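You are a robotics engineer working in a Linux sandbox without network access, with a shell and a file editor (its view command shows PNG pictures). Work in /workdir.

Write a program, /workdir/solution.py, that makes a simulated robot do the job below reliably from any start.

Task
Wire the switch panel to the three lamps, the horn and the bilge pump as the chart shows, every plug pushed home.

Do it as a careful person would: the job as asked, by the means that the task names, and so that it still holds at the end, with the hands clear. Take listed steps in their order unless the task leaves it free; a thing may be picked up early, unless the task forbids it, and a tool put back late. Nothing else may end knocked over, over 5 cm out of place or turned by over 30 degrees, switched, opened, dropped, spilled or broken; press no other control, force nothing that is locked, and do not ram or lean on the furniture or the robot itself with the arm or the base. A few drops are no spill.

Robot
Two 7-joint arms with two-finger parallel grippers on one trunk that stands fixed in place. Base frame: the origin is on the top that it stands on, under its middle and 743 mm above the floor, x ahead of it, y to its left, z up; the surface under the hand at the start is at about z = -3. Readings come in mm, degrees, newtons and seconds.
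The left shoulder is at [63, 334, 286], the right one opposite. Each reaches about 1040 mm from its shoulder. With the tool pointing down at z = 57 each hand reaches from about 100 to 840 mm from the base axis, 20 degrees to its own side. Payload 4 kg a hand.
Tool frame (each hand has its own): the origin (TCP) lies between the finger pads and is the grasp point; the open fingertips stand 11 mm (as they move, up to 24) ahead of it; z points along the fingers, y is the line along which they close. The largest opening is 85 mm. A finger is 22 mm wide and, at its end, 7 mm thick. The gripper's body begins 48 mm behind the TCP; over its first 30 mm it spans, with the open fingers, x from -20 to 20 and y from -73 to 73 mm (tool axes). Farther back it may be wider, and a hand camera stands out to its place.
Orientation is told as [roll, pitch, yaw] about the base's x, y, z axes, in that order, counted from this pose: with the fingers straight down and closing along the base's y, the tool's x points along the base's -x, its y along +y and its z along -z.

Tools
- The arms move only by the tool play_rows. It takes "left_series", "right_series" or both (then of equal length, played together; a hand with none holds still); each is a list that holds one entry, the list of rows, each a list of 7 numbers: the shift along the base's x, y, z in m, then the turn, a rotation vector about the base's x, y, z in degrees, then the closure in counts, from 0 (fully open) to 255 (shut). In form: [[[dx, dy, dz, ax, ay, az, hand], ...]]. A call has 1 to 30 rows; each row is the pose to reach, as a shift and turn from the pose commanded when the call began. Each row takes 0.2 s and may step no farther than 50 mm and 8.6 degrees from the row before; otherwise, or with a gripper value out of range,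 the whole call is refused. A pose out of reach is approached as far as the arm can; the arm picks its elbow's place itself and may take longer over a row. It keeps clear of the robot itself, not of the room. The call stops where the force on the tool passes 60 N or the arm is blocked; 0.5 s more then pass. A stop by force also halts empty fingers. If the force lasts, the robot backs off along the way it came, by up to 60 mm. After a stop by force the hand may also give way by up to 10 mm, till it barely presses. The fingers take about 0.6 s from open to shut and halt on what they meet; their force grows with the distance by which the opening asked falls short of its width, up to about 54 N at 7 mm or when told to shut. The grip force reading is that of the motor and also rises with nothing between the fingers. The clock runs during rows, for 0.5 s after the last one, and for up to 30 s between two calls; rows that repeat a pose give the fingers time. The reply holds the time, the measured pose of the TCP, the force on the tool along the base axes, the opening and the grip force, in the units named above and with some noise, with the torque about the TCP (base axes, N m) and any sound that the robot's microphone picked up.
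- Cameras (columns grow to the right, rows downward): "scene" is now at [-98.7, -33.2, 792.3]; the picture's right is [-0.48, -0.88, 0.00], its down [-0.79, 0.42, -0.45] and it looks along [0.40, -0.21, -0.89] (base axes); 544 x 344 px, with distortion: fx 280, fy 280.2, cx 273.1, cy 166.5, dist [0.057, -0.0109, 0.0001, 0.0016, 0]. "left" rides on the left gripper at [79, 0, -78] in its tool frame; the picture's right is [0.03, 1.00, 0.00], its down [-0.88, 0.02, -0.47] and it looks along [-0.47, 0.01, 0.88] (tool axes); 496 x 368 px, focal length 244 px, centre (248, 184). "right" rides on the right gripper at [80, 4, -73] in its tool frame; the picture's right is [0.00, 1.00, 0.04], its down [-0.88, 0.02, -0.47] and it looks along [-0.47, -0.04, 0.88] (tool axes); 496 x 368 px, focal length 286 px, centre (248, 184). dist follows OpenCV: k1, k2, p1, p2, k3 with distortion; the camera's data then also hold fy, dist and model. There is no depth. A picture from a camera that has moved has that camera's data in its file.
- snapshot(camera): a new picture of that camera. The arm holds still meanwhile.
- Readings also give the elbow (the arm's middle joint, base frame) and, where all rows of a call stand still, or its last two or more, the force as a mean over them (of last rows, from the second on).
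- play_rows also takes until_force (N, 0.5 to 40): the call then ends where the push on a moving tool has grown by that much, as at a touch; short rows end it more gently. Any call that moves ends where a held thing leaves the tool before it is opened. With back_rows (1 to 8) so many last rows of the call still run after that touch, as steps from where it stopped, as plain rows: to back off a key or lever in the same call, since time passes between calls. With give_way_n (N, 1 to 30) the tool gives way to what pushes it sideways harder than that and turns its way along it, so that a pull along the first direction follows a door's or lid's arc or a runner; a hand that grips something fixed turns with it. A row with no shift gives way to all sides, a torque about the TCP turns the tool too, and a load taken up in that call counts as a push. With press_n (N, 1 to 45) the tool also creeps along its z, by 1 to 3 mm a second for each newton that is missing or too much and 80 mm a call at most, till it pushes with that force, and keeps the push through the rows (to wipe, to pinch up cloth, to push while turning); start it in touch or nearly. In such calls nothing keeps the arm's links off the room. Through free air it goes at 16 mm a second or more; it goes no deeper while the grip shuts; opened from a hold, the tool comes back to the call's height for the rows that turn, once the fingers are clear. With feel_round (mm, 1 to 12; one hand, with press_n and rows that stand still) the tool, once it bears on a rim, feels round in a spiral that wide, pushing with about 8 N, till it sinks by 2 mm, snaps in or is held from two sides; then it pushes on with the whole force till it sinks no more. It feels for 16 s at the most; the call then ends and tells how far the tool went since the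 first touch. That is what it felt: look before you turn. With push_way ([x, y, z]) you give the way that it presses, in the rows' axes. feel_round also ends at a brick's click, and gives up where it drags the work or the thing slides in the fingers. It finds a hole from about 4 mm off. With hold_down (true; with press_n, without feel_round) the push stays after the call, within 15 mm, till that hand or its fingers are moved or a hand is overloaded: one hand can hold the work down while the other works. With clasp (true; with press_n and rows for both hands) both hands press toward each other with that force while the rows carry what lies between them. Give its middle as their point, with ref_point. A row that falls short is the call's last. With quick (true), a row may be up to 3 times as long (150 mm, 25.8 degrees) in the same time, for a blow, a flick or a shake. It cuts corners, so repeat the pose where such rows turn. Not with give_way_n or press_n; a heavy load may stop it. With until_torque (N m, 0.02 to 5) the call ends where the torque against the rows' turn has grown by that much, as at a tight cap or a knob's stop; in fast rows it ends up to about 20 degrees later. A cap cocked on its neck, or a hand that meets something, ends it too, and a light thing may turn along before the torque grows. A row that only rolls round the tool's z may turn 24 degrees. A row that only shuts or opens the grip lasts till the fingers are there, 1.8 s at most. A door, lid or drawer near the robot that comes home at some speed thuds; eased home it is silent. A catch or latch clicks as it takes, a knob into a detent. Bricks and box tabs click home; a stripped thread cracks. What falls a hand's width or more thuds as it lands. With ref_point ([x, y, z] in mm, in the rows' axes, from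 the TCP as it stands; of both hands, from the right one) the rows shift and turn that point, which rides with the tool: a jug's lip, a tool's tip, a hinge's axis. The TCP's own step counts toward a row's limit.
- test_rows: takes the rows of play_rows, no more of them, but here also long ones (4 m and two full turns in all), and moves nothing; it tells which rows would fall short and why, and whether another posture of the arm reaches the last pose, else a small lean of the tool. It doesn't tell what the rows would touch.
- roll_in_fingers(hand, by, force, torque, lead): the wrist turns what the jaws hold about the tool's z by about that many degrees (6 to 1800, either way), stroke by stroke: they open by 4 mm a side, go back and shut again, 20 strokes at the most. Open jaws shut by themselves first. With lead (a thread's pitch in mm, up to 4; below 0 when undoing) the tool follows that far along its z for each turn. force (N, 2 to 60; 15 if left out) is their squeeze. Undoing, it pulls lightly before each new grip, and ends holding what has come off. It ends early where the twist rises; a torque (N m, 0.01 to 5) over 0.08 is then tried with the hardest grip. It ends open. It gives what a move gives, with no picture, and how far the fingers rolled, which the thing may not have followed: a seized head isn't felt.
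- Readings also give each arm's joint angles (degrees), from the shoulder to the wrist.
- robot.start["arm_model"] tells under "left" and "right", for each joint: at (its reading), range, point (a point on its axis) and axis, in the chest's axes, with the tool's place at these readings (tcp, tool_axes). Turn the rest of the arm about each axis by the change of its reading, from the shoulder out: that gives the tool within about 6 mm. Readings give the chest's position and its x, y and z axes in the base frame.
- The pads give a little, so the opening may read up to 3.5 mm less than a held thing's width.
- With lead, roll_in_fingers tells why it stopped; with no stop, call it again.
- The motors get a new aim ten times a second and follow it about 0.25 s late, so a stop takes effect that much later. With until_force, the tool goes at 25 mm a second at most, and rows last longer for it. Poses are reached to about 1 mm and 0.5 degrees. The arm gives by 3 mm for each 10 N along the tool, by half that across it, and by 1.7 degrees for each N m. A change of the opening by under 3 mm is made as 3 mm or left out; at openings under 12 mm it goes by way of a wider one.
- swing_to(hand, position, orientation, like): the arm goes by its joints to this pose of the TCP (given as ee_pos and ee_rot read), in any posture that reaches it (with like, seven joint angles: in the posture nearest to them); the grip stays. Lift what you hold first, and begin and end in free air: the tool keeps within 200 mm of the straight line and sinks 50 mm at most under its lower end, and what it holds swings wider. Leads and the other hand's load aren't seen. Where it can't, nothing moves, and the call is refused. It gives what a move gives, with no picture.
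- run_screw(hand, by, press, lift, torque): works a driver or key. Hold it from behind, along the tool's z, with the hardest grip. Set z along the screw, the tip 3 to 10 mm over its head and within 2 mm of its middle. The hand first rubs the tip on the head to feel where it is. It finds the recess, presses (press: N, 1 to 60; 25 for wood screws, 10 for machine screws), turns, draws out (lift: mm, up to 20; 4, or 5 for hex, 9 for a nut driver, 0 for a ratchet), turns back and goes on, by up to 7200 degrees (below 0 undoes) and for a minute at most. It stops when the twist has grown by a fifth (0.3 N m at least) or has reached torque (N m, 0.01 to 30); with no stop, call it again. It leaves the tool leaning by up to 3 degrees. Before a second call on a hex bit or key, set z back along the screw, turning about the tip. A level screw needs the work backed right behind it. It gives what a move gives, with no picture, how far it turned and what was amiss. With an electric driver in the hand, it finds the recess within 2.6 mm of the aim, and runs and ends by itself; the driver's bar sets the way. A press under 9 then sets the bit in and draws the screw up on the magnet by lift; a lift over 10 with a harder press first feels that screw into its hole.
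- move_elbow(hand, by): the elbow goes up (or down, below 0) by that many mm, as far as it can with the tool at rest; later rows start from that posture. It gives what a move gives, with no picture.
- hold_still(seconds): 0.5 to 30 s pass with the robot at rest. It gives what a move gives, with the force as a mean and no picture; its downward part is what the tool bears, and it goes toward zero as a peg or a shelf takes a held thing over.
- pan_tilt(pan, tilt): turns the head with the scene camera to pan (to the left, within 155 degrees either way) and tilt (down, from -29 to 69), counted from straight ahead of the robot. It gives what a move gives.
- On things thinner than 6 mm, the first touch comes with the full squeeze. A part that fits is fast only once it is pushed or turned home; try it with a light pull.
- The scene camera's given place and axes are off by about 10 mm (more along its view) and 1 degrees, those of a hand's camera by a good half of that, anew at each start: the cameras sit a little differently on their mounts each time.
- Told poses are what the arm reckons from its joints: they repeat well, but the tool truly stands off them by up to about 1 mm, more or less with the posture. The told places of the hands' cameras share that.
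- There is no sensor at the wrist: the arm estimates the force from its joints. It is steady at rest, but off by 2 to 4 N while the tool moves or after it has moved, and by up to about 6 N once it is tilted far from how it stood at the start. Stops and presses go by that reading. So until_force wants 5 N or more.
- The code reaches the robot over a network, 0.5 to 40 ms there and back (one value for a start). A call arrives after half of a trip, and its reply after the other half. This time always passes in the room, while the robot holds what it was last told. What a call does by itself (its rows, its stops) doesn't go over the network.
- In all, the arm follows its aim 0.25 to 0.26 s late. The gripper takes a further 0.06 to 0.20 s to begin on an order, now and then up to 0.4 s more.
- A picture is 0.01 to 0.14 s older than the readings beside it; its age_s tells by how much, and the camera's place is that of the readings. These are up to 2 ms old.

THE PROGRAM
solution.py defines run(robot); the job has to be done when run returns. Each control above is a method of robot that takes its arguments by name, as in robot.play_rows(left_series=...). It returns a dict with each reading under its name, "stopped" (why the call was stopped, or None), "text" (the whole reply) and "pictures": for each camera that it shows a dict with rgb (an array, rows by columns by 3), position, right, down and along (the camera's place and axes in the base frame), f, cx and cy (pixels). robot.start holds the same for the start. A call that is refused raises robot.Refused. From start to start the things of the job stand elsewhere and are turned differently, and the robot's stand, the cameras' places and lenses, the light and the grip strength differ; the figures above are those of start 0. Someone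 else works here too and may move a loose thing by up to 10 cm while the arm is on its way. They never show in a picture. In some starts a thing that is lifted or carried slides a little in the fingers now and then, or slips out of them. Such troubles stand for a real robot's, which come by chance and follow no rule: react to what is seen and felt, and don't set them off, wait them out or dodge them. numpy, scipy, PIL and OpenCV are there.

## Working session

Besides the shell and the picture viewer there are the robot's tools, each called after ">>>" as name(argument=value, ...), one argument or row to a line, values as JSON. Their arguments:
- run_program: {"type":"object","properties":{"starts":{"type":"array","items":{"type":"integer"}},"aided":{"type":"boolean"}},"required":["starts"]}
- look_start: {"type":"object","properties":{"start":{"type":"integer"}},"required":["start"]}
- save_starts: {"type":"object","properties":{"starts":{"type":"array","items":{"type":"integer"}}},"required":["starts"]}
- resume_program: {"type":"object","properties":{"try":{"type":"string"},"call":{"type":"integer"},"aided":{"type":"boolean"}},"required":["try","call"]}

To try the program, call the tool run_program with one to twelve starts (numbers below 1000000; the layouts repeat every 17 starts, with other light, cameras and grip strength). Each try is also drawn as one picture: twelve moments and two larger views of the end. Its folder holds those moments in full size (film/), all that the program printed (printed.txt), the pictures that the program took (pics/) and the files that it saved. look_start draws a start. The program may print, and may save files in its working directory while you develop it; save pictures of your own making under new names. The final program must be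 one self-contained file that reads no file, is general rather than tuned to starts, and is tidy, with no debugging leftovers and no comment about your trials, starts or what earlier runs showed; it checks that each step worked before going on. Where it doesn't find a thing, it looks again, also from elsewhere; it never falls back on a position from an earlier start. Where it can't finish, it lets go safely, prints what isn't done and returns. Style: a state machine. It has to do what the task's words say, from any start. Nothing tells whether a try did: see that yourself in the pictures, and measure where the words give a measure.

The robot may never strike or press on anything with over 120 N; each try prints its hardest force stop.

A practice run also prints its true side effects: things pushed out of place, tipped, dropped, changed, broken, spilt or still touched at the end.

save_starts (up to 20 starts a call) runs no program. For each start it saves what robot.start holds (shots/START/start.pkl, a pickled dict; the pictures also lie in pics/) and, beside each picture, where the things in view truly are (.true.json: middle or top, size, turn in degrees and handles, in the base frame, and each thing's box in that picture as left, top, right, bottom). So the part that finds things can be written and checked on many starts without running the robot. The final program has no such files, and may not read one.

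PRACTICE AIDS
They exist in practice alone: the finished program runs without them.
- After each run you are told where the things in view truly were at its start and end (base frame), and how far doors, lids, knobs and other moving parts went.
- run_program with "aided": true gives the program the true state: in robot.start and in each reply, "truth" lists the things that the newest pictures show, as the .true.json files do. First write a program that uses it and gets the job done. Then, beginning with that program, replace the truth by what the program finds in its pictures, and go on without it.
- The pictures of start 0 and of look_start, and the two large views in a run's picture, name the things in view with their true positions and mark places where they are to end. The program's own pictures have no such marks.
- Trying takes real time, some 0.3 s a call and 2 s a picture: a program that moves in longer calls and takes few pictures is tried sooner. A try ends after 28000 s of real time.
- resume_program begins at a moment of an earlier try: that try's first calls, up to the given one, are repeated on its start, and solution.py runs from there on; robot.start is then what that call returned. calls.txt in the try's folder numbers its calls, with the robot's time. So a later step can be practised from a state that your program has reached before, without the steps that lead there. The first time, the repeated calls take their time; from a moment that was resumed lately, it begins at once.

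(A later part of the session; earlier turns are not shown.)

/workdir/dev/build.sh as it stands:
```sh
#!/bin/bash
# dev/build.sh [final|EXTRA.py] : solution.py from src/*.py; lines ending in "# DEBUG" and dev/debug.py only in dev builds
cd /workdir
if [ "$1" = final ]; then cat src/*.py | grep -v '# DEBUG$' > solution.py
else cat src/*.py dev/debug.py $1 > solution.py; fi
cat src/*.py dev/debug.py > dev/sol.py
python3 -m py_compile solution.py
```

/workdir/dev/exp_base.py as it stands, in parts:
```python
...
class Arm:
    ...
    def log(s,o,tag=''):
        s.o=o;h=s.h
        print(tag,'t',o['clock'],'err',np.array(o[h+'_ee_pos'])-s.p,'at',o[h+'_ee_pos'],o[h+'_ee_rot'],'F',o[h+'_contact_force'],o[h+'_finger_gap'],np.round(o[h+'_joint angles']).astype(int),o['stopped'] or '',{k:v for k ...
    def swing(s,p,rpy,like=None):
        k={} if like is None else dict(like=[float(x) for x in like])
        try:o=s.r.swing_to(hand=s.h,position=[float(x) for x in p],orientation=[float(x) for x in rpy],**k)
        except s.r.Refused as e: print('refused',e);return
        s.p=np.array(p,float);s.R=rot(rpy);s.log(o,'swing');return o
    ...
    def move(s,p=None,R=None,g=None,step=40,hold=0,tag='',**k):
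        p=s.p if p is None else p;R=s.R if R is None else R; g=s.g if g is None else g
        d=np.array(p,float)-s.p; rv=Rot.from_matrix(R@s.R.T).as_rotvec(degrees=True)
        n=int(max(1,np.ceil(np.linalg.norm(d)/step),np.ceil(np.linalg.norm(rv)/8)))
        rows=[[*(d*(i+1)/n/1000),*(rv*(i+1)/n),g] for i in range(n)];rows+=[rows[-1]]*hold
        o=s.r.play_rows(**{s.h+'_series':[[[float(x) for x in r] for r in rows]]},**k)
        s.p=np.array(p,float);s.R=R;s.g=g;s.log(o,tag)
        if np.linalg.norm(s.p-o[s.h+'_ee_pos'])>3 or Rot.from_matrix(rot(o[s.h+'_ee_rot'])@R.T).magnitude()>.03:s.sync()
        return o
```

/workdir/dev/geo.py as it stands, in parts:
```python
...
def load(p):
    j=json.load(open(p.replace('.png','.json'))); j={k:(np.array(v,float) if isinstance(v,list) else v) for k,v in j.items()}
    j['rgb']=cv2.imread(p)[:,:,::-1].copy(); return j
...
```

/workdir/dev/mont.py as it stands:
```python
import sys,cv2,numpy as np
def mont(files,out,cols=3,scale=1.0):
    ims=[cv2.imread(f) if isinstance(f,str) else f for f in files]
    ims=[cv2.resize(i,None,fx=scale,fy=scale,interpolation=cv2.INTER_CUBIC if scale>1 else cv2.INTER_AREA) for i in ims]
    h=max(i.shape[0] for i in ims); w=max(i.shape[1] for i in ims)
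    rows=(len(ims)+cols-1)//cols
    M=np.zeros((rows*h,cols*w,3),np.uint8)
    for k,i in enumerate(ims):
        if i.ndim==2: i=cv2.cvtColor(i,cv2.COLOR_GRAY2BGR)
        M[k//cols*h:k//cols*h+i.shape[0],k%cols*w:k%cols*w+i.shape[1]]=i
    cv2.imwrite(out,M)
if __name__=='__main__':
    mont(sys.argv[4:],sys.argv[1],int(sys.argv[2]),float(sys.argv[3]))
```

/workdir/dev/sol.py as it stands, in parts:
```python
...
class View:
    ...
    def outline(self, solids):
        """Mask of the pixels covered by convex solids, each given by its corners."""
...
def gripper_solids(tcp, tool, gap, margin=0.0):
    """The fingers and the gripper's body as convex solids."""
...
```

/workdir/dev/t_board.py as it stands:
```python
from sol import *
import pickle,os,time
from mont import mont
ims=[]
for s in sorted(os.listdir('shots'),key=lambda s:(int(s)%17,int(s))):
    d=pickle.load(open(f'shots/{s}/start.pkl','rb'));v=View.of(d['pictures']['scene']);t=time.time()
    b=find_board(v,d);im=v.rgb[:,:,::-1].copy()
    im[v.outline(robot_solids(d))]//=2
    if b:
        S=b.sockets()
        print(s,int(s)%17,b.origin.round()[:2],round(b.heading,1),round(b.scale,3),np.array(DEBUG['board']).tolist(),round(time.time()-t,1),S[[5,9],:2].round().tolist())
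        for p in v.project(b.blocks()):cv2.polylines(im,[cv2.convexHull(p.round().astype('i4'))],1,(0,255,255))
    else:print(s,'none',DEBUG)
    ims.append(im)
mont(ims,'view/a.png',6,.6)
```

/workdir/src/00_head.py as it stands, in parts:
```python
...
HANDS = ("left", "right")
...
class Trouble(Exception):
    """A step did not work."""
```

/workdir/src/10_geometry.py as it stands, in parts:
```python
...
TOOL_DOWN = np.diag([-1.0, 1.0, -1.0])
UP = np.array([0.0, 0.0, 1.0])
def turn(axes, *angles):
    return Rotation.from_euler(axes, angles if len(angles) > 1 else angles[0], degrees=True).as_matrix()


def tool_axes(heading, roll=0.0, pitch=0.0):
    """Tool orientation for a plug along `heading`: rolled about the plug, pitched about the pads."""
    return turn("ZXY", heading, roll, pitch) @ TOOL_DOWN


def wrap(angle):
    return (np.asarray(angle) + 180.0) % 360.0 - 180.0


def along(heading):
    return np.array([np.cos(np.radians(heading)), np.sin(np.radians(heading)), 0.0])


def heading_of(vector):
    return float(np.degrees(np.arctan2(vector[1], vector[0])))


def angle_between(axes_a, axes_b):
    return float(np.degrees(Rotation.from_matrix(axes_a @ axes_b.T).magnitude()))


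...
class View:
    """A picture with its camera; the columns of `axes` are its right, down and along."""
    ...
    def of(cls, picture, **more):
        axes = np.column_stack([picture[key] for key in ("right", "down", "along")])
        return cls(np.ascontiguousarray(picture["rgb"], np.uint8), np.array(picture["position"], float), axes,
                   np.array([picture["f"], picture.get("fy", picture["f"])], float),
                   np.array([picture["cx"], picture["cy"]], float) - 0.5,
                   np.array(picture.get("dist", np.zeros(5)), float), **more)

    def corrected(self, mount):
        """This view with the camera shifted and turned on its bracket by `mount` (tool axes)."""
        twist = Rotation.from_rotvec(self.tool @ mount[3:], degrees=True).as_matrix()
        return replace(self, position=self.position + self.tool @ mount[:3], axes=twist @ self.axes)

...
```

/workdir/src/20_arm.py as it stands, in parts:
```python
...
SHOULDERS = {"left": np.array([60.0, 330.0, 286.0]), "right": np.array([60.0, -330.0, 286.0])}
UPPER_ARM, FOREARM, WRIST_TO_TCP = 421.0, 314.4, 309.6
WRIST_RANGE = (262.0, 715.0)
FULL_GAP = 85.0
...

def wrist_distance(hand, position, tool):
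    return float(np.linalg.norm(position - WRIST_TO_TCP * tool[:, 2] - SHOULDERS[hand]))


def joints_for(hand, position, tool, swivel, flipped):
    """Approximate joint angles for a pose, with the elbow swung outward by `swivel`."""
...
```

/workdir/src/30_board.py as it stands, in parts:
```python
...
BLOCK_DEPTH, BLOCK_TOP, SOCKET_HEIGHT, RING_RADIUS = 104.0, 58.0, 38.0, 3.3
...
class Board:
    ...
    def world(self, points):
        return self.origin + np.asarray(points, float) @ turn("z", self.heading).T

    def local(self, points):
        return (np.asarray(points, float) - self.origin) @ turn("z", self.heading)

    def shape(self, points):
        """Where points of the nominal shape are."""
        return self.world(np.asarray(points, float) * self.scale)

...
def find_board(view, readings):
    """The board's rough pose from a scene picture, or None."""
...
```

```bash
cd /workdir; cat >> src/20_arm.py <<'E'


@dataclass
class Pose:
    position: np.ndarray
    heading: float
    roll: float = 0.0
    pitch: float = 0.0

    @property
    def axes(self):
        return tool_axes(self.heading, self.roll, self.pitch)

    def shifted(self, by):
        return replace(self, position=self.position + by)

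    def at_height(self, z):
        return replace(self, position=np.array([*self.position[:2], z]))


class Rig:
    """The robot and its latest readings."""

    def __init__(self, robot):
        self.robot = robot
        self.readings = dict(robot.start)

    def call(self, control, **arguments):
        try:
            reply = getattr(self.robot, control)(**arguments)
        except self.robot.Refused as refusal:
            raise Trouble(f"{control} was refused: {refusal}") from refusal
        if "clock" in reply:
            self.readings = reply
        trace_call(control, arguments, reply)  # DEBUG
        return reply

    def look_from_head(self):
        return View.of(self.call("snapshot", camera="scene")["pictures"]["scene"])

    def turn_head(self, target):
        line = target - np.array(self.robot.start["pictures"]["scene"]["position"])
        tilt = np.degrees(np.arctan2(-line[2], np.linalg.norm(line[:2])))
        self.call("pan_tilt", pan=heading_of(line), tilt=float(min(tilt, 68.0)))


class Arm:
    """One arm with its gripper and hand camera."""

    def __init__(self, rig, hand):
        self.rig, self.hand = rig, hand
        self.side = 1.0 if hand == "left" else -1.0
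        self.shoulder = SHOULDERS[hand]
        self.asked_gap = FULL_GAP
        self.mount = np.zeros(6)
        self.aim_position, self.aim_axes = self.position, self.axes
        self.pose = self.measured_pose()
        self.camera_place = (rig.robot.start["pictures"][hand]["position"] - self.position) @ self.axes

    def reading(self, name):
        return np.array(self.rig.readings[f"{self.hand}_{name}"], float)

    @property
    def position(self):
        return self.reading("ee_pos")

    @property
    def axes(self):
        return turn("xyz", *self.reading("ee_rot")) @ TOOL_DOWN

    @property
    def gap(self):
        return float(self.reading("finger_gap"))

    @property
    def force(self):
        return self.reading("contact_force")

    def measured_pose(self):
        heading, roll, pitch = Rotation.from_matrix(self.axes @ TOOL_DOWN).as_euler("ZXY", degrees=True)
        return Pose(self.position, heading, roll, pitch)

    def wound(self, pose):
        """The same pose with its heading counted within the wrist's turning range."""
        middle = heading_of(pose.position - self.shoulder) - 25 * self.side
        return replace(pose, heading=middle + float(wrap(pose.heading - middle)))

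    def reaches(self, pose):
        """Whether the wrist is in range and the hand and its camera clear the mast and both arm bases."""
        axes = pose.axes
        if not WRIST_RANGE[0] <= wrist_distance(self.hand, pose.position, axes) <= WRIST_RANGE[1]:
            return False
        rim = pose.position + np.array([(0, 50, -70), (0, -50, -70), (90, 0, -80), (55, 45, -165),
                                        (55, -45, -165), (-40, 0, -150)]) @ axes.T
        posts = np.array([SHOULDERS["left"][:2], SHOULDERS["right"][:2], (0.0, 0.0)])
        return np.linalg.norm(rim[:, None, :2] - posts, axis=-1).min() > 85

    def leaned(self, pose):
        """The pose's axes, leaned just enough about the TCP to keep the wrist in range."""
        axes = pose.axes
        for _ in range(45):
            distance = wrist_distance(self.hand, pose.position, axes)
            missing = np.clip(distance, *WRIST_RANGE) - distance
            if abs(missing) < 0.2:
                break
            pivot = np.cross(pose.position - self.shoulder, axes[:, 2])
            angle = np.clip(missing / WRIST_TO_TCP, -0.02, 0.02)
            axes = Rotation.from_rotvec(pivot / np.linalg.norm(pivot) * angle).as_matrix() @ axes
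        return axes

    def viewpoint(self, target, distance, heading, roll, pitch, off_axis):
        """The pose from which the camera sees `target` at `off_axis` degrees from the tool's z."""
        sight = np.array([-np.sin(np.radians(off_axis)), 0.0, np.cos(np.radians(off_axis))])
        axes = tool_axes(heading, roll, pitch)
        return Pose(target - axes @ (self.camera_place + distance * sight), heading, roll, pitch)

    def route(self, poses, step, turn_step=7.0):
        """Steps of at most one row each through the poses, as (pose, axes)."""
        steps, last, last_axes = [], self.pose, self.aim_axes
        for pose in map(self.wound, poses):
            start = np.array([*last.position, last.heading, last.roll, last.pitch])
            change = np.array([*pose.position, pose.heading, pose.roll, pose.pitch]) - start
            count = int(np.ceil(max(np.linalg.norm(change[:3]) / step, np.linalg.norm(change[3:]) / turn_step, 1)))
            for share in np.arange(1, count + 1) / count:
                values = start + share * change
                last = Pose(values[:3], *values[3:])
                swing = Rotation.from_matrix(self.leaned(last) @ last_axes.T).as_rotvec(degrees=True)
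                parts = max(int(np.ceil(np.linalg.norm(swing) / 8.2)), 1)
                before = steps[-1][0].position if steps else self.pose.position
                for part in np.arange(1, parts + 1) / parts:
                    axes = Rotation.from_rotvec(swing * part, degrees=True).as_matrix() @ last_axes
                    steps.append((replace(last, position=before + part * (last.position - before)), axes))
                last_axes = steps[-1][1]
        return steps

    def series(self, steps):
        counts = 255 if self.asked_gap <= 0 else int(np.clip(round((85.4 - self.asked_gap) / 0.336), 0, 255))
        rows = [[*((pose.position - self.aim_position) / 1000).tolist(),
                 *Rotation.from_matrix(axes @ self.aim_axes.T).as_rotvec(degrees=True).tolist(), counts]
                for pose, axes in steps]
        return {self.hand + "_series": [rows]}

    def play(self, steps, **options):
        """Play up to 30 rows; True if the last one was reached with no stop."""
        reply = self.rig.call("play_rows", **self.series(steps), **options)
        self.pose, self.aim_axes = steps[-1]
        self.aim_position = self.pose.position
        if reply.get("stopped") or "out of reach" in reply["text"]:
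            nearest = min(steps, key=lambda step: np.linalg.norm(step[0].position - self.position)
                          + angle_between(step[1], self.axes))[0]
            self.take_measured_pose(nearest.heading)
            return False
        return True

    def take_measured_pose(self, near_heading):
        self.aim_position, self.aim_axes = self.position, self.axes
        pose = self.measured_pose()
        self.pose = replace(pose, heading=near_heading + float(wrap(pose.heading - near_heading)))

    def move(self, *poses, gap=None, step=40.0, **options):
        """Go through the poses; True if the last one was reached."""
        self.asked_gap = self.asked_gap if gap is None else gap
        steps = self.route(poses, step)
        if not all(self.play(steps[first:first + 30], **options) for first in range(0, len(steps), 30)):
            return False
        # Stops leave the robot's aim slightly off the one kept here; the readings pull it back.
        miss = self.position - self.aim_position
        twist = Rotation.from_matrix(self.axes @ self.aim_axes.T).as_rotvec()
        self.aim_position = self.aim_position + 0.35 * miss
        self.aim_axes = Rotation.from_rotvec(0.35 * twist).as_matrix() @ self.aim_axes
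        return np.linalg.norm(miss) < 6

    def stay(self, rows, **options):
        return self.play([(replace(self.pose, position=self.aim_position), self.aim_axes)] * rows, **options)

    def set_gap(self, gap):
        self.asked_gap = gap
        self.stay(2)

    def swing(self, pose, swivel, flipped):
        axes = pose.axes
        self.rig.call("swing_to", hand=self.hand, position=pose.position.tolist(),
                      orientation=Rotation.from_matrix(axes @ TOOL_DOWN).as_euler("xyz", degrees=True).tolist(),
                      like=joints_for(self.hand, pose.position, axes, swivel, flipped).tolist())
        self.take_measured_pose(self.wound(pose).heading)

    def look(self):
        picture = self.rig.call("snapshot", camera=self.hand)["pictures"][self.hand]
        view = View.of(picture, hand=self.hand, tcp=self.position, tool=self.axes, gap=self.gap)
        return view.corrected(self.mount)
E
cat > dev/debug.py <<'E'

import pickle as _pickle, time as _time, os as _os, dataclasses as _dc
np.set_printoptions(precision=1, suppress=True, linewidth=200)
DEBUG = {'n': 0, 'truth': None, 'pic': 0}
def log(*a):
    if DEBUG.get('live'):
        with open('log.txt', 'a') as f: print(*a, file=f)
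    elif DEBUG.get('echo'): print(*a)
def plain(o):
    if _dc.is_dataclass(o): return {'__cls': type(o).__name__, **{k: plain(v) for k, v in vars(o).items()}}
    if isinstance(o, dict): return {k: plain(v) for k, v in o.items()}
    if isinstance(o, (list, tuple)): return type(o)(plain(v) for v in o)
    return o
def unplain(o):
    if isinstance(o, dict):
        d = {k: unplain(v) for k, v in o.items() if k != '__cls'}
        if '__cls' in o:
            c = globals()[o['__cls']]; x = c.__new__(c); x.__dict__.update(d); return x
        return d
    if isinstance(o, (list, tuple)): return type(o)(unplain(v) for v in o)
    return o
def keep(tag, **k):
    if DEBUG.get('live'):
        with open('kept.pkl', 'ab') as f: _pickle.dump(plain(dict(tag=tag, n=DEBUG['n'], truth=DEBUG['truth'], **k)), f)
def kept(run):
    out = []
    with open(f'{run}/kept.pkl', 'rb') as f:
        while True:
            try: out.append(unplain(_pickle.load(f)))
            except (EOFError, _pickle.UnpicklingError): return out
def trace_call(control, a, r):
    DEBUG['n'] += 1
    if r.get('truth'): DEBUG['truth'] = r['truth']
    if 'clock' not in r: return
    h = a.get('hand') or ('left' if 'left_series' in a else 'right')
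    extra = {k: v for k, v in r.items() if 'heard' in k or 'went' in k or 'reach' in k}
    log(f"   #{DEBUG['n']} t{r['clock']} {control[:5]} {h[0]}", r[h+'_ee_pos'], r[h+'_ee_rot'], 'F', r[h+'_contact_force'], 'g', r[h+'_finger_gap'],
        [k for k in a if 'series' not in k and control == 'play_rows'] or '', (r['stopped'] or '')[:110], extra or '')
E
cat > dev/collect.py <<'E'
def run(robot):
    DEBUG['live']=True
    rig=Rig(robot);arms={h:Arm(rig,h) for h in HANDS}
    b=find_board(View.of(robot.start['pictures']['scene']),robot.start);keep('board',board=b)
    T=[t for t in robot.start['truth']];keep('start',things=T)
    used=[a for a in arms.values() if b.local(a.shoulder)[0]<0]
    park={}
    for a in arms.values():
        if a in used: park[a]=Pose(a.shoulder*(1,1,0)+340*along(35*a.side)+350*UP,35*a.side*.5)
        else: park[a]=Pose(a.shoulder*(1,1,0)+300*along(-12*a.side)+430*UP,0)
    for a in sorted(arms.values(),key=lambda a:-a.side*a.position[1]):
        t=_time.time()
        if a in used:
            try:a.swing(park[a],25,True)
            except Trouble as e: print(e);return
        else:a.move(park[a])
        log(a.reading('joint angles'),_time.time()-t)
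    rig.turn_head(b.world([0,46,0]));v=rig.look_from_head();b=find_board(v,rig.readings);keep('scene',view=v,board=b)
    for a in used:
        first=True
        for y,views in [(0,[(0,0,-15,180),(35,0,-15,180),(-35,0,-15,180),(0,25,-15,190),(0,-25,-15,190),(0,0,-30,230)])]+[(y,None) for y in (290,-220) if len(used)==1 or y*a.side>0]:
            tg=b.shape([0,y,SOCKET_HEIGHT])
            if views is None:
                c=sorted(itertools.product((0,-20,20,-40,40),(0,-12,12,-24,24),(-25,-15,-5,5),(180,)),key=lambda c:abs(c[0])*.5+abs(c[1])+abs(c[2]+15))
                views=[k for k in c if a.reaches(a.viewpoint(tg,k[3],b.heading+k[0],k[1],k[2],32))][:1]
            for h,r,p,d in views:
                P=a.viewpoint(tg,d,b.heading+h,r,p,32);log(y,h,r,p,a.reaches(P))
                a.move(*([P.at_height(200)] if first else []),P);first=False
                keep('socket',view=a.look(),y=y)
        for y in (-230,45,320):
            if len(used)==2 and y*a.side<0:continue
            P=a.viewpoint(b.world([-130,y,0]),350,b.heading,0,10,17);a.move(P,gap=85);keep('over',view=a.look(),y=y)
        if a is used[0]:
            P=a.viewpoint(b.world([210,45,145]),370,b.heading,0,-25,19);a.move(P);keep('chart',view=a.look())
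        a.move(a.pose.shifted(-100*along(b.heading)).at_height(250))
        for t in T:
            if 'plug' not in t['name']:continue
            P=Pose(np.array(t['centre'])+70*UP,t['yaw']+90)
            if a.reaches(P) and (len(used)==1 or t['centre'][1]*a.side>0):
                a.move(P,gap=32);keep('close',view=a.look(),plug=t)
        a.move(a.pose.at_height(220),park[a],gap=85)
E
dev/build.sh dev/collect.py
```

```text
(no output)
```

>>> run_program(
  starts=[3,4,5,8,10,14,1003,6],
  aided=true,
)

```text
start 3: the program ran to its end; ended at 101 s after 62 calls; force stops 0; side effects: none; picture: runs/007_start3/film.png
truly, at the start (base frame, mm): red lead middle [139.0, 136.0, -5.0]; red plug middle [264.0, 148.0, 0.0], turned -96.0 degrees; red plug middle [183.0, 21.0, 0.0], turned -142.0 degrees; yellow lead middle [272.0, 64.0, -5.0]; yellow plug middle [352.0, 147.0, 0.0], turned -51.0 degrees; yellow plug middle [370.0, 77.0, 0.0], turned -60.0 degrees; white lead middle [160.0, -172.0, -5.0]; white plug middle [270.0, -137.0, 0.0], turned -87.0 degrees; white plug middle [256.0, -214.0, 0.0], turned -85.0 degrees; brown lead middle [265.0, -317.0, -4.0]; brown plug middle [333.0, -243.0, 0.0], turned -65.0 degrees; brown plug middle [381.0, -306.0, 0.0], turned -86.0 degrees; green lead middle [262.0, 17.0, -2.0]; green plug middle [370.0, 8.0, 0.0], turned -103.0 degrees; green plug middle [352.0, -29.0, 0.0], turned -99.0 degrees; wiring chart middle [638.0, -38.0, 146.0], turned -85.0 degrees
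truly, at the end (base frame, mm): red lead middle [139.0, 136.0, -5.0]; red plug middle [264.0, 148.0, 0.0], turned -96.0 degrees; red plug middle [183.0, 21.0, 0.0], turned -142.0 degrees; yellow lead middle [272.0, 64.0, -5.0]; yellow plug middle [352.0, 147.0, 0.0], turned -51.0 degrees; yellow plug middle [370.0, 77.0, 0.0], turned -60.0 degrees; white lead middle [160.0, -172.0, -5.0]; white plug middle [270.0, -137.0, 0.0], turned -87.0 degrees; white plug middle [256.0, -214.0, 0.0], turned -85.0 degrees; brown lead middle [265.0, -317.0, -4.0]; brown plug middle [333.0, -243.0, 0.0], turned -65.0 degrees; brown plug middle [381.0, -306.0, 0.0], turned -86.0 degrees; green lead middle [262.0, 17.0, -2.0]; green plug middle [370.0, 8.0, 0.0], turned -103.0 degrees; green plug middle [352.0, -29.0, 0.0], turned -99.0 degrees

start 4: the program ran to its end; ended at 66 s after 46 calls; force stops 0; side effects: none; picture: runs/007_start4/film.png
truly, at the start (base frame, mm): red lead middle [646.0, 227.0, -4.0]; red plug middle [719.0, 143.0, 0.0], turned -164.0 degrees; red plug middle [586.0, 112.0, 0.0], turned 164.0 degrees; yellow lead middle [754.0, 263.0, -4.0]; yellow plug middle [805.0, 190.0, 0.0], turned -161.0 degrees; yellow plug middle [759.0, 143.0, 0.0], turned -170.0 degrees; white lead middle [341.0, 106.0, -4.0]; white plug middle [404.0, 5.0, 0.0], turned -160.0 degrees; white plug middle [331.0, 13.0, 0.0], turned -160.0 degrees; brown lead middle [211.0, 114.0, -4.0]; brown plug middle [250.0, 8.0, 0.0], turned -173.0 degrees; brown plug middle [195.0, 17.0, 0.0], turned -170.0 degrees; green lead middle [413.0, 192.0, -4.0]; green plug middle [510.0, 125.0, 0.0], turned -138.0 degrees; green plug middle [454.0, 112.0, 0.0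], turned -127.0 degrees; wiring chart middle [605.0, -220.0, 142.0], turned -167.0 degrees
truly, at the end (base frame, mm): red lead middle [646.0, 227.0, -4.0]; red plug middle [719.0, 143.0, 0.0], turned -164.0 degrees; red plug middle [586.0, 112.0, 0.0], turned 164.0 degrees; yellow lead middle [754.0, 263.0, -4.0]; yellow plug middle [805.0, 190.0, 0.0], turned -161.0 degrees; yellow plug middle [759.0, 143.0, 0.0], turned -170.0 degrees; white lead middle [341.0, 106.0, -4.0]; white plug middle [404.0, 5.0, 0.0], turned -160.0 degrees; white plug middle [331.0, 13.0, 0.0], turned -160.0 degrees; brown lead middle [211.0, 114.0, -4.0]; brown plug middle [250.0, 8.0, 0.0], turned -173.0 degrees; brown plug middle [195.0, 17.0, 0.0], turned -170.0 degrees; green lead middle [413.0, 192.0, -4.0]; green plug middle [510.0, 125.0, 0.0], turned -138.0 degrees; green plug middle [454.0, 112.0, 0.0], turned -127.0 degrees; wiring chart middle [605.0, -220.0, 142.0], turned -167.0 degrees

start 5: the program ran to its end; ended at 96 s after 64 calls; force stops 0; side effects: none; picture: runs/007_start5/film.png
truly, at the start (base frame, mm): red lead middle [170.0, 22.0, -5.0]; red plug middle [233.0, 111.0, -1.0], turned -55.0 degrees; red plug middle [266.0, 58.0, -1.0], turned -42.0 degrees; yellow lead middle [238.0, 119.0, -6.0]; yellow plug middle [325.0, 181.0, -1.0], turned -72.0 degrees; yellow plug middle [345.0, 120.0, -1.0], turned -72.0 degrees; white lead middle [268.0, -133.0, -4.0]; white plug middle [379.0, -114.0, -1.0], turned -95.0 degrees; white plug middle [359.0, -182.0, -1.0], turned -98.0 degrees; brown lead middle [292.0, -318.0, -6.0]; brown plug middle [398.0, -306.0, -1.0], turned -92.0 degrees; brown plug middle [387.0, -337.0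, -1.0], turned -85.0 degrees; green lead middle [266.0, -101.0, -4.0]; green plug middle [318.0, -12.0, -1.0], turned -51.0 degrees; green plug middle [369.0, -57.0, -1.0], turned -52.0 degrees; wiring chart middle [655.0, 50.0, 156.0], turned -72.0 degrees
truly, at the end (base frame, mm): red lead middle [170.0, 22.0, -5.0]; red plug middle [233.0, 111.0, -1.0], turned -55.0 degrees; red plug middle [266.0, 58.0, -1.0], turned -42.0 degrees; yellow lead middle [238.0, 119.0, -6.0]; yellow plug middle [325.0, 181.0, -1.0], turned -72.0 degrees; yellow plug middle [345.0, 120.0, -1.0], turned -72.0 degrees; white lead middle [268.0, -133.0, -4.0]; white plug middle [379.0, -114.0, -1.0], turned -95.0 degrees; white plug middle [359.0, -182.0, -1.0], turned -98.0 degrees; brown lead middle [292.0, -318.0, -6.0]; brown plug middle [398.0, -306.0, -1.0], turned -92.0 degrees; brown plug middle [387.0, -337.0, -1.0], turned -85.0 degrees; green lead middle [266.0, -101.0, -4.0]; green plug middle [318.0, -12.0, -1.0], turned -51.0 degrees; green plug middle [369.0, -57.0, -1.0], turned -52.0 degrees

start 8: the program ran to its end; ended at 108 s after 64 calls; force stops 0; side effects: none; picture: runs/007_start8/film.png
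truly, at the start (base frame, mm): red lead middle [237.0, 158.0, 2.0]; red plug middle [345.0, 177.0, 6.0], turned -96.0 degrees; red plug middle [330.0, 137.0, 6.0], turned -73.0 degrees; yellow lead middle [281.0, 330.0, 2.0]; yellow plug middle [372.0, 378.0, 6.0], turned -86.0 degrees; yellow plug middle [393.0, 284.0, 6.0], turned -102.0 degrees; white lead middle [134.0, -113.0, 2.0]; white plug middle [221.0, -55.0, 6.0], turned -80.0 degrees; white plug middle [247.0, -124.0, 6.0], turned -79.0 degrees; brown lead middle [234.0, -294.0, 2.0]; brown plug middle [278.0, -188.0, 6.0], turned -24.0 degrees; brown plug middle [341.0, -269.0, 6.0], turned -56.0 degrees; green lead middle [296.0, 30.0, 2.0]; green plug middle [367.0, 2.0, 6.0], turned -105.0 degrees; green plug middle [369.0, -66.0, 6.0], turned -102.0 degrees; wiring chart middle [651.0, 68.0, 144.0], turned -94.0 degrees
truly, at the end (base frame, mm): red lead middle [237.0, 158.0, 2.0]; red plug middle [345.0, 177.0, 6.0], turned -96.0 degrees; red plug middle [330.0, 137.0, 6.0], turned -73.0 degrees; yellow lead middle [281.0, 330.0, 2.0]; yellow plug middle [372.0, 378.0, 6.0], turned -86.0 degrees; yellow plug middle [393.0, 284.0, 6.0], turned -102.0 degrees; white lead middle [134.0, -113.0, 2.0]; white plug middle [221.0, -55.0, 6.0], turned -80.0 degrees; white plug middle [247.0, -124.0, 6.0], turned -79.0 degrees; brown lead middle [234.0, -294.0, 2.0]; brown plug middle [278.0, -188.0, 6.0], turned -24.0 degrees; brown plug middle [341.0, -269.0, 6.0], turned -56.0 degrees; green lead middle [296.0, 30.0, 2.0]; green plug middle [367.0, 2.0, 6.0], turned -105.0 degrees; green plug middle [369.0, -66.0, 6.0], turned -102.0 degrees

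start 10: the program ran to its end; ended at 105 s after 64 calls; force stops 0; side effects: none; picture: runs/007_start10/film.png
truly, at the start (base frame, mm): red lead middle [208.0, 155.0, 3.0]; red plug middle [300.0, 99.0, 6.0], turned -134.0 degrees; red plug middle [267.0, 72.0, 5.0], turned -128.0 degrees; yellow lead middle [269.0, 212.0, 1.0]; yellow plug middle [359.0, 243.0, 5.0], turned -91.0 degrees; yellow plug middle [377.0, 210.0, 5.0], turned -75.0 degrees; white lead middle [241.0, -110.0, 1.0]; white plug middle [355.0, -92.0, 5.0], turned -97.0 degrees; white plug middle [328.0, -175.0, 5.0], turned -109.0 degrees; brown lead middle [267.0, -277.0, 1.0]; brown plug middle [375.0, -257.0, 5.0], turned -100.0 degrees; brown plug middle [354.0, -359.0, 5.0], turned -121.0 degrees; green lead middle [272.0, 11.0, 1.0]; green plug middle [380.0, 24.0, 5.0], turned -102.0 degrees; green plug middle [367.0, -38.0, 5.0], turned -102.0 degrees; wiring chart middle [666.0, -45.0, 161.0], turned -92.0 degrees
truly, at the end (base frame, mm): red lead middle [208.0, 155.0, 3.0]; red plug middle [300.0, 99.0, 6.0], turned -134.0 degrees; red plug middle [267.0, 72.0, 5.0], turned -128.0 degrees; yellow lead middle [269.0, 212.0, 1.0]; yellow plug middle [359.0, 243.0, 5.0], turned -91.0 degrees; yellow plug middle [377.0, 210.0, 5.0], turned -75.0 degrees; white lead middle [241.0, -110.0, 1.0]; white plug middle [355.0, -92.0, 5.0], turned -97.0 degrees; white plug middle [328.0, -175.0, 5.0], turned -109.0 degrees; brown lead middle [267.0, -277.0, 1.0]; brown plug middle [375.0, -257.0, 5.0], turned -100.0 degrees; brown plug middle [354.0, -359.0, 5.0], turned -121.0 degrees; green lead middle [272.0, 11.0, 1.0]; green plug middle [380.0, 24.0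, 5.0], turned -102.0 degrees; green plug middle [367.0, -38.0, 5.0], turned -102.0 degrees

start 14: the program ran to its end; ended at 76 s after 50 calls; force stops 0; side effects: none; picture: runs/007_start14/film.png
truly, at the start (base frame, mm): red lead middle [513.0, 113.0, -1.0]; red plug middle [591.0, 59.0, 1.0], turned -142.0 degrees; red plug middle [566.0, 26.0, 3.0], turned -159.0 degrees; yellow lead middle [783.0, 232.0, -3.0]; yellow plug middle [743.0, 149.0, 1.0], turned 130.0 degrees; yellow plug middle [682.0, 168.0, 1.0], turned 132.0 degrees; white lead middle [296.0, 83.0, -2.0]; white plug middle [395.0, 34.0, 1.0], turned -130.0 degrees; white plug middle [346.0, -11.0, 1.0], turned -128.0 degrees; brown lead middle [211.0, 86.0, -3.0]; brown plug middle [259.0, -8.0, 1.0], turned -168.0 degrees; brown plug middle [193.0, -23.0, 1.0], turned 180.0 degrees; green lead middle [457.0, 85.0, -2.0]; green plug middle [505.0, -9.0, 1.0], turned -152.0 degrees; green plug middle [430.0, -21.0, 1.0], turned 176.0 degrees; wiring chart middle [551.0, -272.0, 155.0], turned -174.0 degrees
truly, at the end (base frame, mm): red lead middle [513.0, 113.0, -1.0]; red plug middle [591.0, 59.0, 1.0], turned -142.0 degrees; red plug middle [566.0, 26.0, 3.0], turned -159.0 degrees; yellow lead middle [783.0, 232.0, -3.0]; yellow plug middle [743.0, 149.0, 1.0], turned 130.0 degrees; yellow plug middle [682.0, 168.0, 1.0], turned 132.0 degrees; white lead middle [296.0, 83.0, -2.0]; white plug middle [395.0, 34.0, 1.0], turned -130.0 degrees; white plug middle [346.0, -11.0, 1.0], turned -128.0 degrees; brown lead middle [211.0, 86.0, -3.0]; brown plug middle [259.0, -8.0, 1.0], turned -168.0 degrees; brown plug middle [193.0, -23.0, 1.0], turned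 180.0 degrees; green lead middle [457.0, 85.0, -2.0]; green plug middle [505.0, -9.0, 1.0], turned -152.0 degrees; green plug middle [430.0, -21.0, 1.0], turned 176.0 degrees; wiring chart middle [551.0, -272.0, 155.0], turned -174.0 degrees

start 1003: the program ran to its end; ended at 96 s after 62 calls; force stops 0; side effects: none; picture: runs/007_start1003/film.png
truly, at the start (base frame, mm): red lead middle [218.0, 85.0, 3.0]; red plug middle [300.0, 69.0, 5.0], turned -107.0 degrees; red plug middle [324.0, 81.0, 6.0], turned -109.0 degrees; yellow lead middle [231.0, 151.0, 2.0]; yellow plug middle [301.0, 214.0, 5.0], turned -70.0 degrees; yellow plug middle [326.0, 198.0, 5.0], turned -47.0 degrees; white lead middle [270.0, -247.0, 0.0]; white plug middle [337.0, -158.0, 5.0], turned -51.0 degrees; white plug middle [377.0, -232.0, 5.0], turned -66.0 degrees; brown lead middle [220.0, -388.0, 0.0]; brown plug middle [293.0, -360.0, 5.0], turned -95.0 degrees; brown plug middle [334.0, -365.0, 5.0], turned -69.0 degrees; green lead middle [271.0, -64.0, 0.0]; green plug middle [373.0, -19.0, 5.0], turned -81.0 degrees; green plug middle [373.0, -103.0, 5.0], turned -96.0 degrees; wiring chart middle [653.0, -85.0, 141.0], turned -88.0 degrees
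truly, at the end (base frame, mm): red lead middle [218.0, 85.0, 3.0]; red plug middle [300.0, 69.0, 5.0], turned -107.0 degrees; red plug middle [324.0, 81.0, 6.0], turned -109.0 degrees; yellow lead middle [231.0, 151.0, 2.0]; yellow plug middle [301.0, 214.0, 5.0], turned -70.0 degrees; yellow plug middle [326.0, 198.0, 5.0], turned -47.0 degrees; white lead middle [270.0, -247.0, 0.0]; white plug middle [337.0, -158.0, 5.0], turned -51.0 degrees; white plug middle [377.0, -232.0, 5.0], turned -66.0 degrees; brown lead middle [220.0, -388.0, 0.0]; brown plug middle [293.0, -360.0, 5.0], turned -95.0 degrees; brown plug middle [334.0, -365.0, 5.0], turned -69.0 degrees; green lead middle [271.0, -64.0, 0.0]; green plug middle [373.0, -19.0, 5.0], turned -81.0 degrees; green plug middle [373.0, -103.0, 5.0], turned -96.0 degrees

start 6: the program ran to its end; ended at 95 s after 58 calls; force stops 0; side effects: none; picture: runs/007_start6/film.png
truly, at the start (base frame, mm): red lead middle [199.0, -15.0, -2.0]; red plug middle [305.0, 15.0, 0.0], turned -98.0 degrees; red plug middle [287.0, -38.0, 0.0], turned -65.0 degrees; yellow lead middle [186.0, 167.0, -5.0]; yellow plug middle [289.0, 177.0, 0.0], turned -95.0 degrees; yellow plug middle [283.0, 113.0, 0.0], turned -105.0 degrees; white lead middle [211.0, -160.0, -5.0]; white plug middle [340.0, -167.0, 0.0], turned -99.0 degrees; white plug middle [256.0, -255.0, 0.0], turned -133.0 degrees; brown plug middle [193.0, -347.0, 0.0], turned -26.0 degrees; brown plug middle [234.0, -375.0, 0.0], turned -26.0 degrees; green lead middle [208.0, -47.0, -2.0]; green plug middle [298.0, -112.0, 0.0], turned -134.0 degrees; green plug middle [260.0, -118.0, 0.0], turned -158.0 degrees; wiring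 chart middle [639.0, -163.0, 153.0], turned -101.0 degrees
truly, at the end (base frame, mm): red lead middle [199.0, -15.0, -2.0]; red plug middle [305.0, 15.0, 0.0], turned -98.0 degrees; red plug middle [287.0, -38.0, 0.0], turned -65.0 degrees; yellow lead middle [186.0, 167.0, -5.0]; yellow plug middle [289.0, 177.0, 0.0], turned -95.0 degrees; yellow plug middle [283.0, 113.0, 0.0], turned -105.0 degrees; white lead middle [211.0, -160.0, -5.0]; white plug middle [340.0, -167.0, 0.0], turned -99.0 degrees; white plug middle [256.0, -255.0, 0.0], turned -133.0 degrees; brown lead middle [166.0, -453.0, -5.0]; brown plug middle [193.0, -347.0, 0.0], turned -26.0 degrees; brown plug middle [234.0, -375.0, 0.0], turned -26.0 degrees; green lead middle [208.0, -47.0, -2.0]; green plug middle [298.0, -112.0, 0.0], turned -134.0 degrees; green plug middle [260.0, -118.0, 0.0], turned -158.0 degrees
```

```bash
cd /workdir
ls runs/007_start4; grep -h "reach\|stopped\|False\|^\[" runs/007_*/log.txt | cut -c1-250; python3 - <<'E'
import sys,glob;sys.path.insert(0,'dev')
from sol import *
from mont import mont
ims=[]
for r in sorted(glob.glob('runs/007_*'))[:8]:
    K=kept(r)
    for tag,i in (('socket',0),('over',0)):
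        k=[k for k in K if k['tag']==tag][i];v=k['view'];im=v.rgb[:,:,::-1].copy()
        if tag=='over':
            m=v.outline(gripper_solids(v.tcp,v.tool,v.gap)).astype('u1');im[cv2.morphologyEx(m,cv2.MORPH_GRADIENT,np.ones((2,2)))>0]=(0,255,255)
        ims.append(im)
mont(ims,'view/a.png',4,1)
E
```

```text
calls.txt
film
film.png
kept.pkl
log.txt
pics
printed.txt
solution.py
[ -98.3   23.3  -89.    93.1 -156.7  -86.5   -9.6] 9.422536849975586
[ -98.    23.8  -89.7   93.1 -155.9  -86.9  -10.4] 9.545190572738647
   #47 t84.1 play_ r [366.0, -62.0, 108.9] [-17.8, -19.2, 2.8] F [-1.1, -2.5, -1.1] g 85.3   {'right hand out of reach, approached as far as the arm can': "row 2 (row 2: the arm would meet the robot's body; short by 4.0 mm and 2.0 degrees)"}
[ -98.1   23.2  -88.8   93.1 -156.7  -86.5   -9.4] 10.236140012741089
[ -98.2   23.6  -89.2   93.1 -156.5  -86.7   -9.9] 11.497310638427734
0 0 0 -30 False
   #45 t78.0 play_ r [375.0, -93.7, 104.1] [-22.7, -15.7, 7.7] F [-0.9, 0.2, -0.1] g 85.0   {'right hand out of reach, approached as far as the arm can': "row 1 (row 1: the arm would meet the robot's body; short by 5.0 mm and 2.0 degrees)"}
[ -98.1   23.6  -89.2   93.  -156.5  -86.8   -9.9] 10.908258199691772
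[ -2.9  -1.5 -14.   85.4  -0.4  96.  168.8] 1.7471528053283691
[ -97.3   24.   -89.2   92.9 -155.9  -87.1  -10.5] 10.129768133163452
[ -97.9   23.7  -89.3   93.  -156.2  -86.9  -10.3] 9.236017942428589
0 0 25 -15 False
[ -97.9   23.8  -89.5   93.  -156.1  -86.8  -10.4] 9.136498212814331
[ 14.9  -1.9   3.1  85.9   0.   96.  168.2] 1.8271055221557617
[ -98.1   23.1  -88.8   93.2 -156.8  -86.4   -9.3] 9.307510375976562
[ -97.8   23.7  -89.3   93.  -156.2  -86.8  -10.4] 9.273418188095093
[ -97.9   23.4  -88.7   92.9 -156.6  -86.8   -9.8] 7.634390115737915
[ -97.3   23.1  -88.    92.8 -156.8  -86.8   -9.2] 10.60364556312561
   #35 t68.3 play_ r [360.2, -181.1, 99.4] [-1.0, -15.5, 20.1] F [-2.1, 2.5, 1.3] g 85.2   {'right hand out of reach, approached as far as the arm can': 'row 5 (row 5: joint 3, 5 at its end (1 is at the shoulder); short by 3.0 mm and 4.0 degrees)'}
0 0 25 -15 False
   #39 t72.5 play_ r [353.9, -179.0, 100.5] [12.7, -12.5, -27.9] F [0.1, 0.8, 1.8] g 85.2   {'right hand out of reach, approached as far as the arm can': 'row 5 (row 5: joint 3, 5 at its end (1 is at the shoulder); short by 4.0 mm and 4.0 degrees)'}
0 0 0 -30 False
   #45 t78.2 play_ r [323.2, -330.6, 105.7] [-1.9, -7.2, -11.4] F [0.3, 2.5, 0.3] g 85.2   {'right hand out of reach, approached as far as the arm can': 'row 5 (row 5: joint 1, 5 at its end (1 is at the shoulder); short by 11.0 mm and 1.0 degrees)'}
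   #47 t79.3 play_ r [282.7, -351.8, 173.6] [-3.4, 0.0, -11.5] F [0.7, 2.1, -0.1] g 85.2   {'right hand out of reach, approached as far as the arm can': 'row 3 (row 3: joint 1, 5 at its end (1 is at the shoulder); short by 21.0 mm and 4.0 degrees)'}
   #50 t82.4 play_ r [225.4, -215.6, 178.9] [-2.4, 0.0, 2.8] F [-0.1, 0.1, -0.9] g 31.6   {'right hand out of reach, approached as far as the arm can': 'row 4 (row 4: joint 5 at its end (1 is at the shoulder); short by 18.0 mm and 2.0 degrees)'}
[ -98.    23.4  -88.8   93.  -156.6  -86.6   -9.5] 11.731507301330566
[ -98.    23.9  -89.6   93.1 -156.   -86.8  -10.4] 8.42742395401001
```

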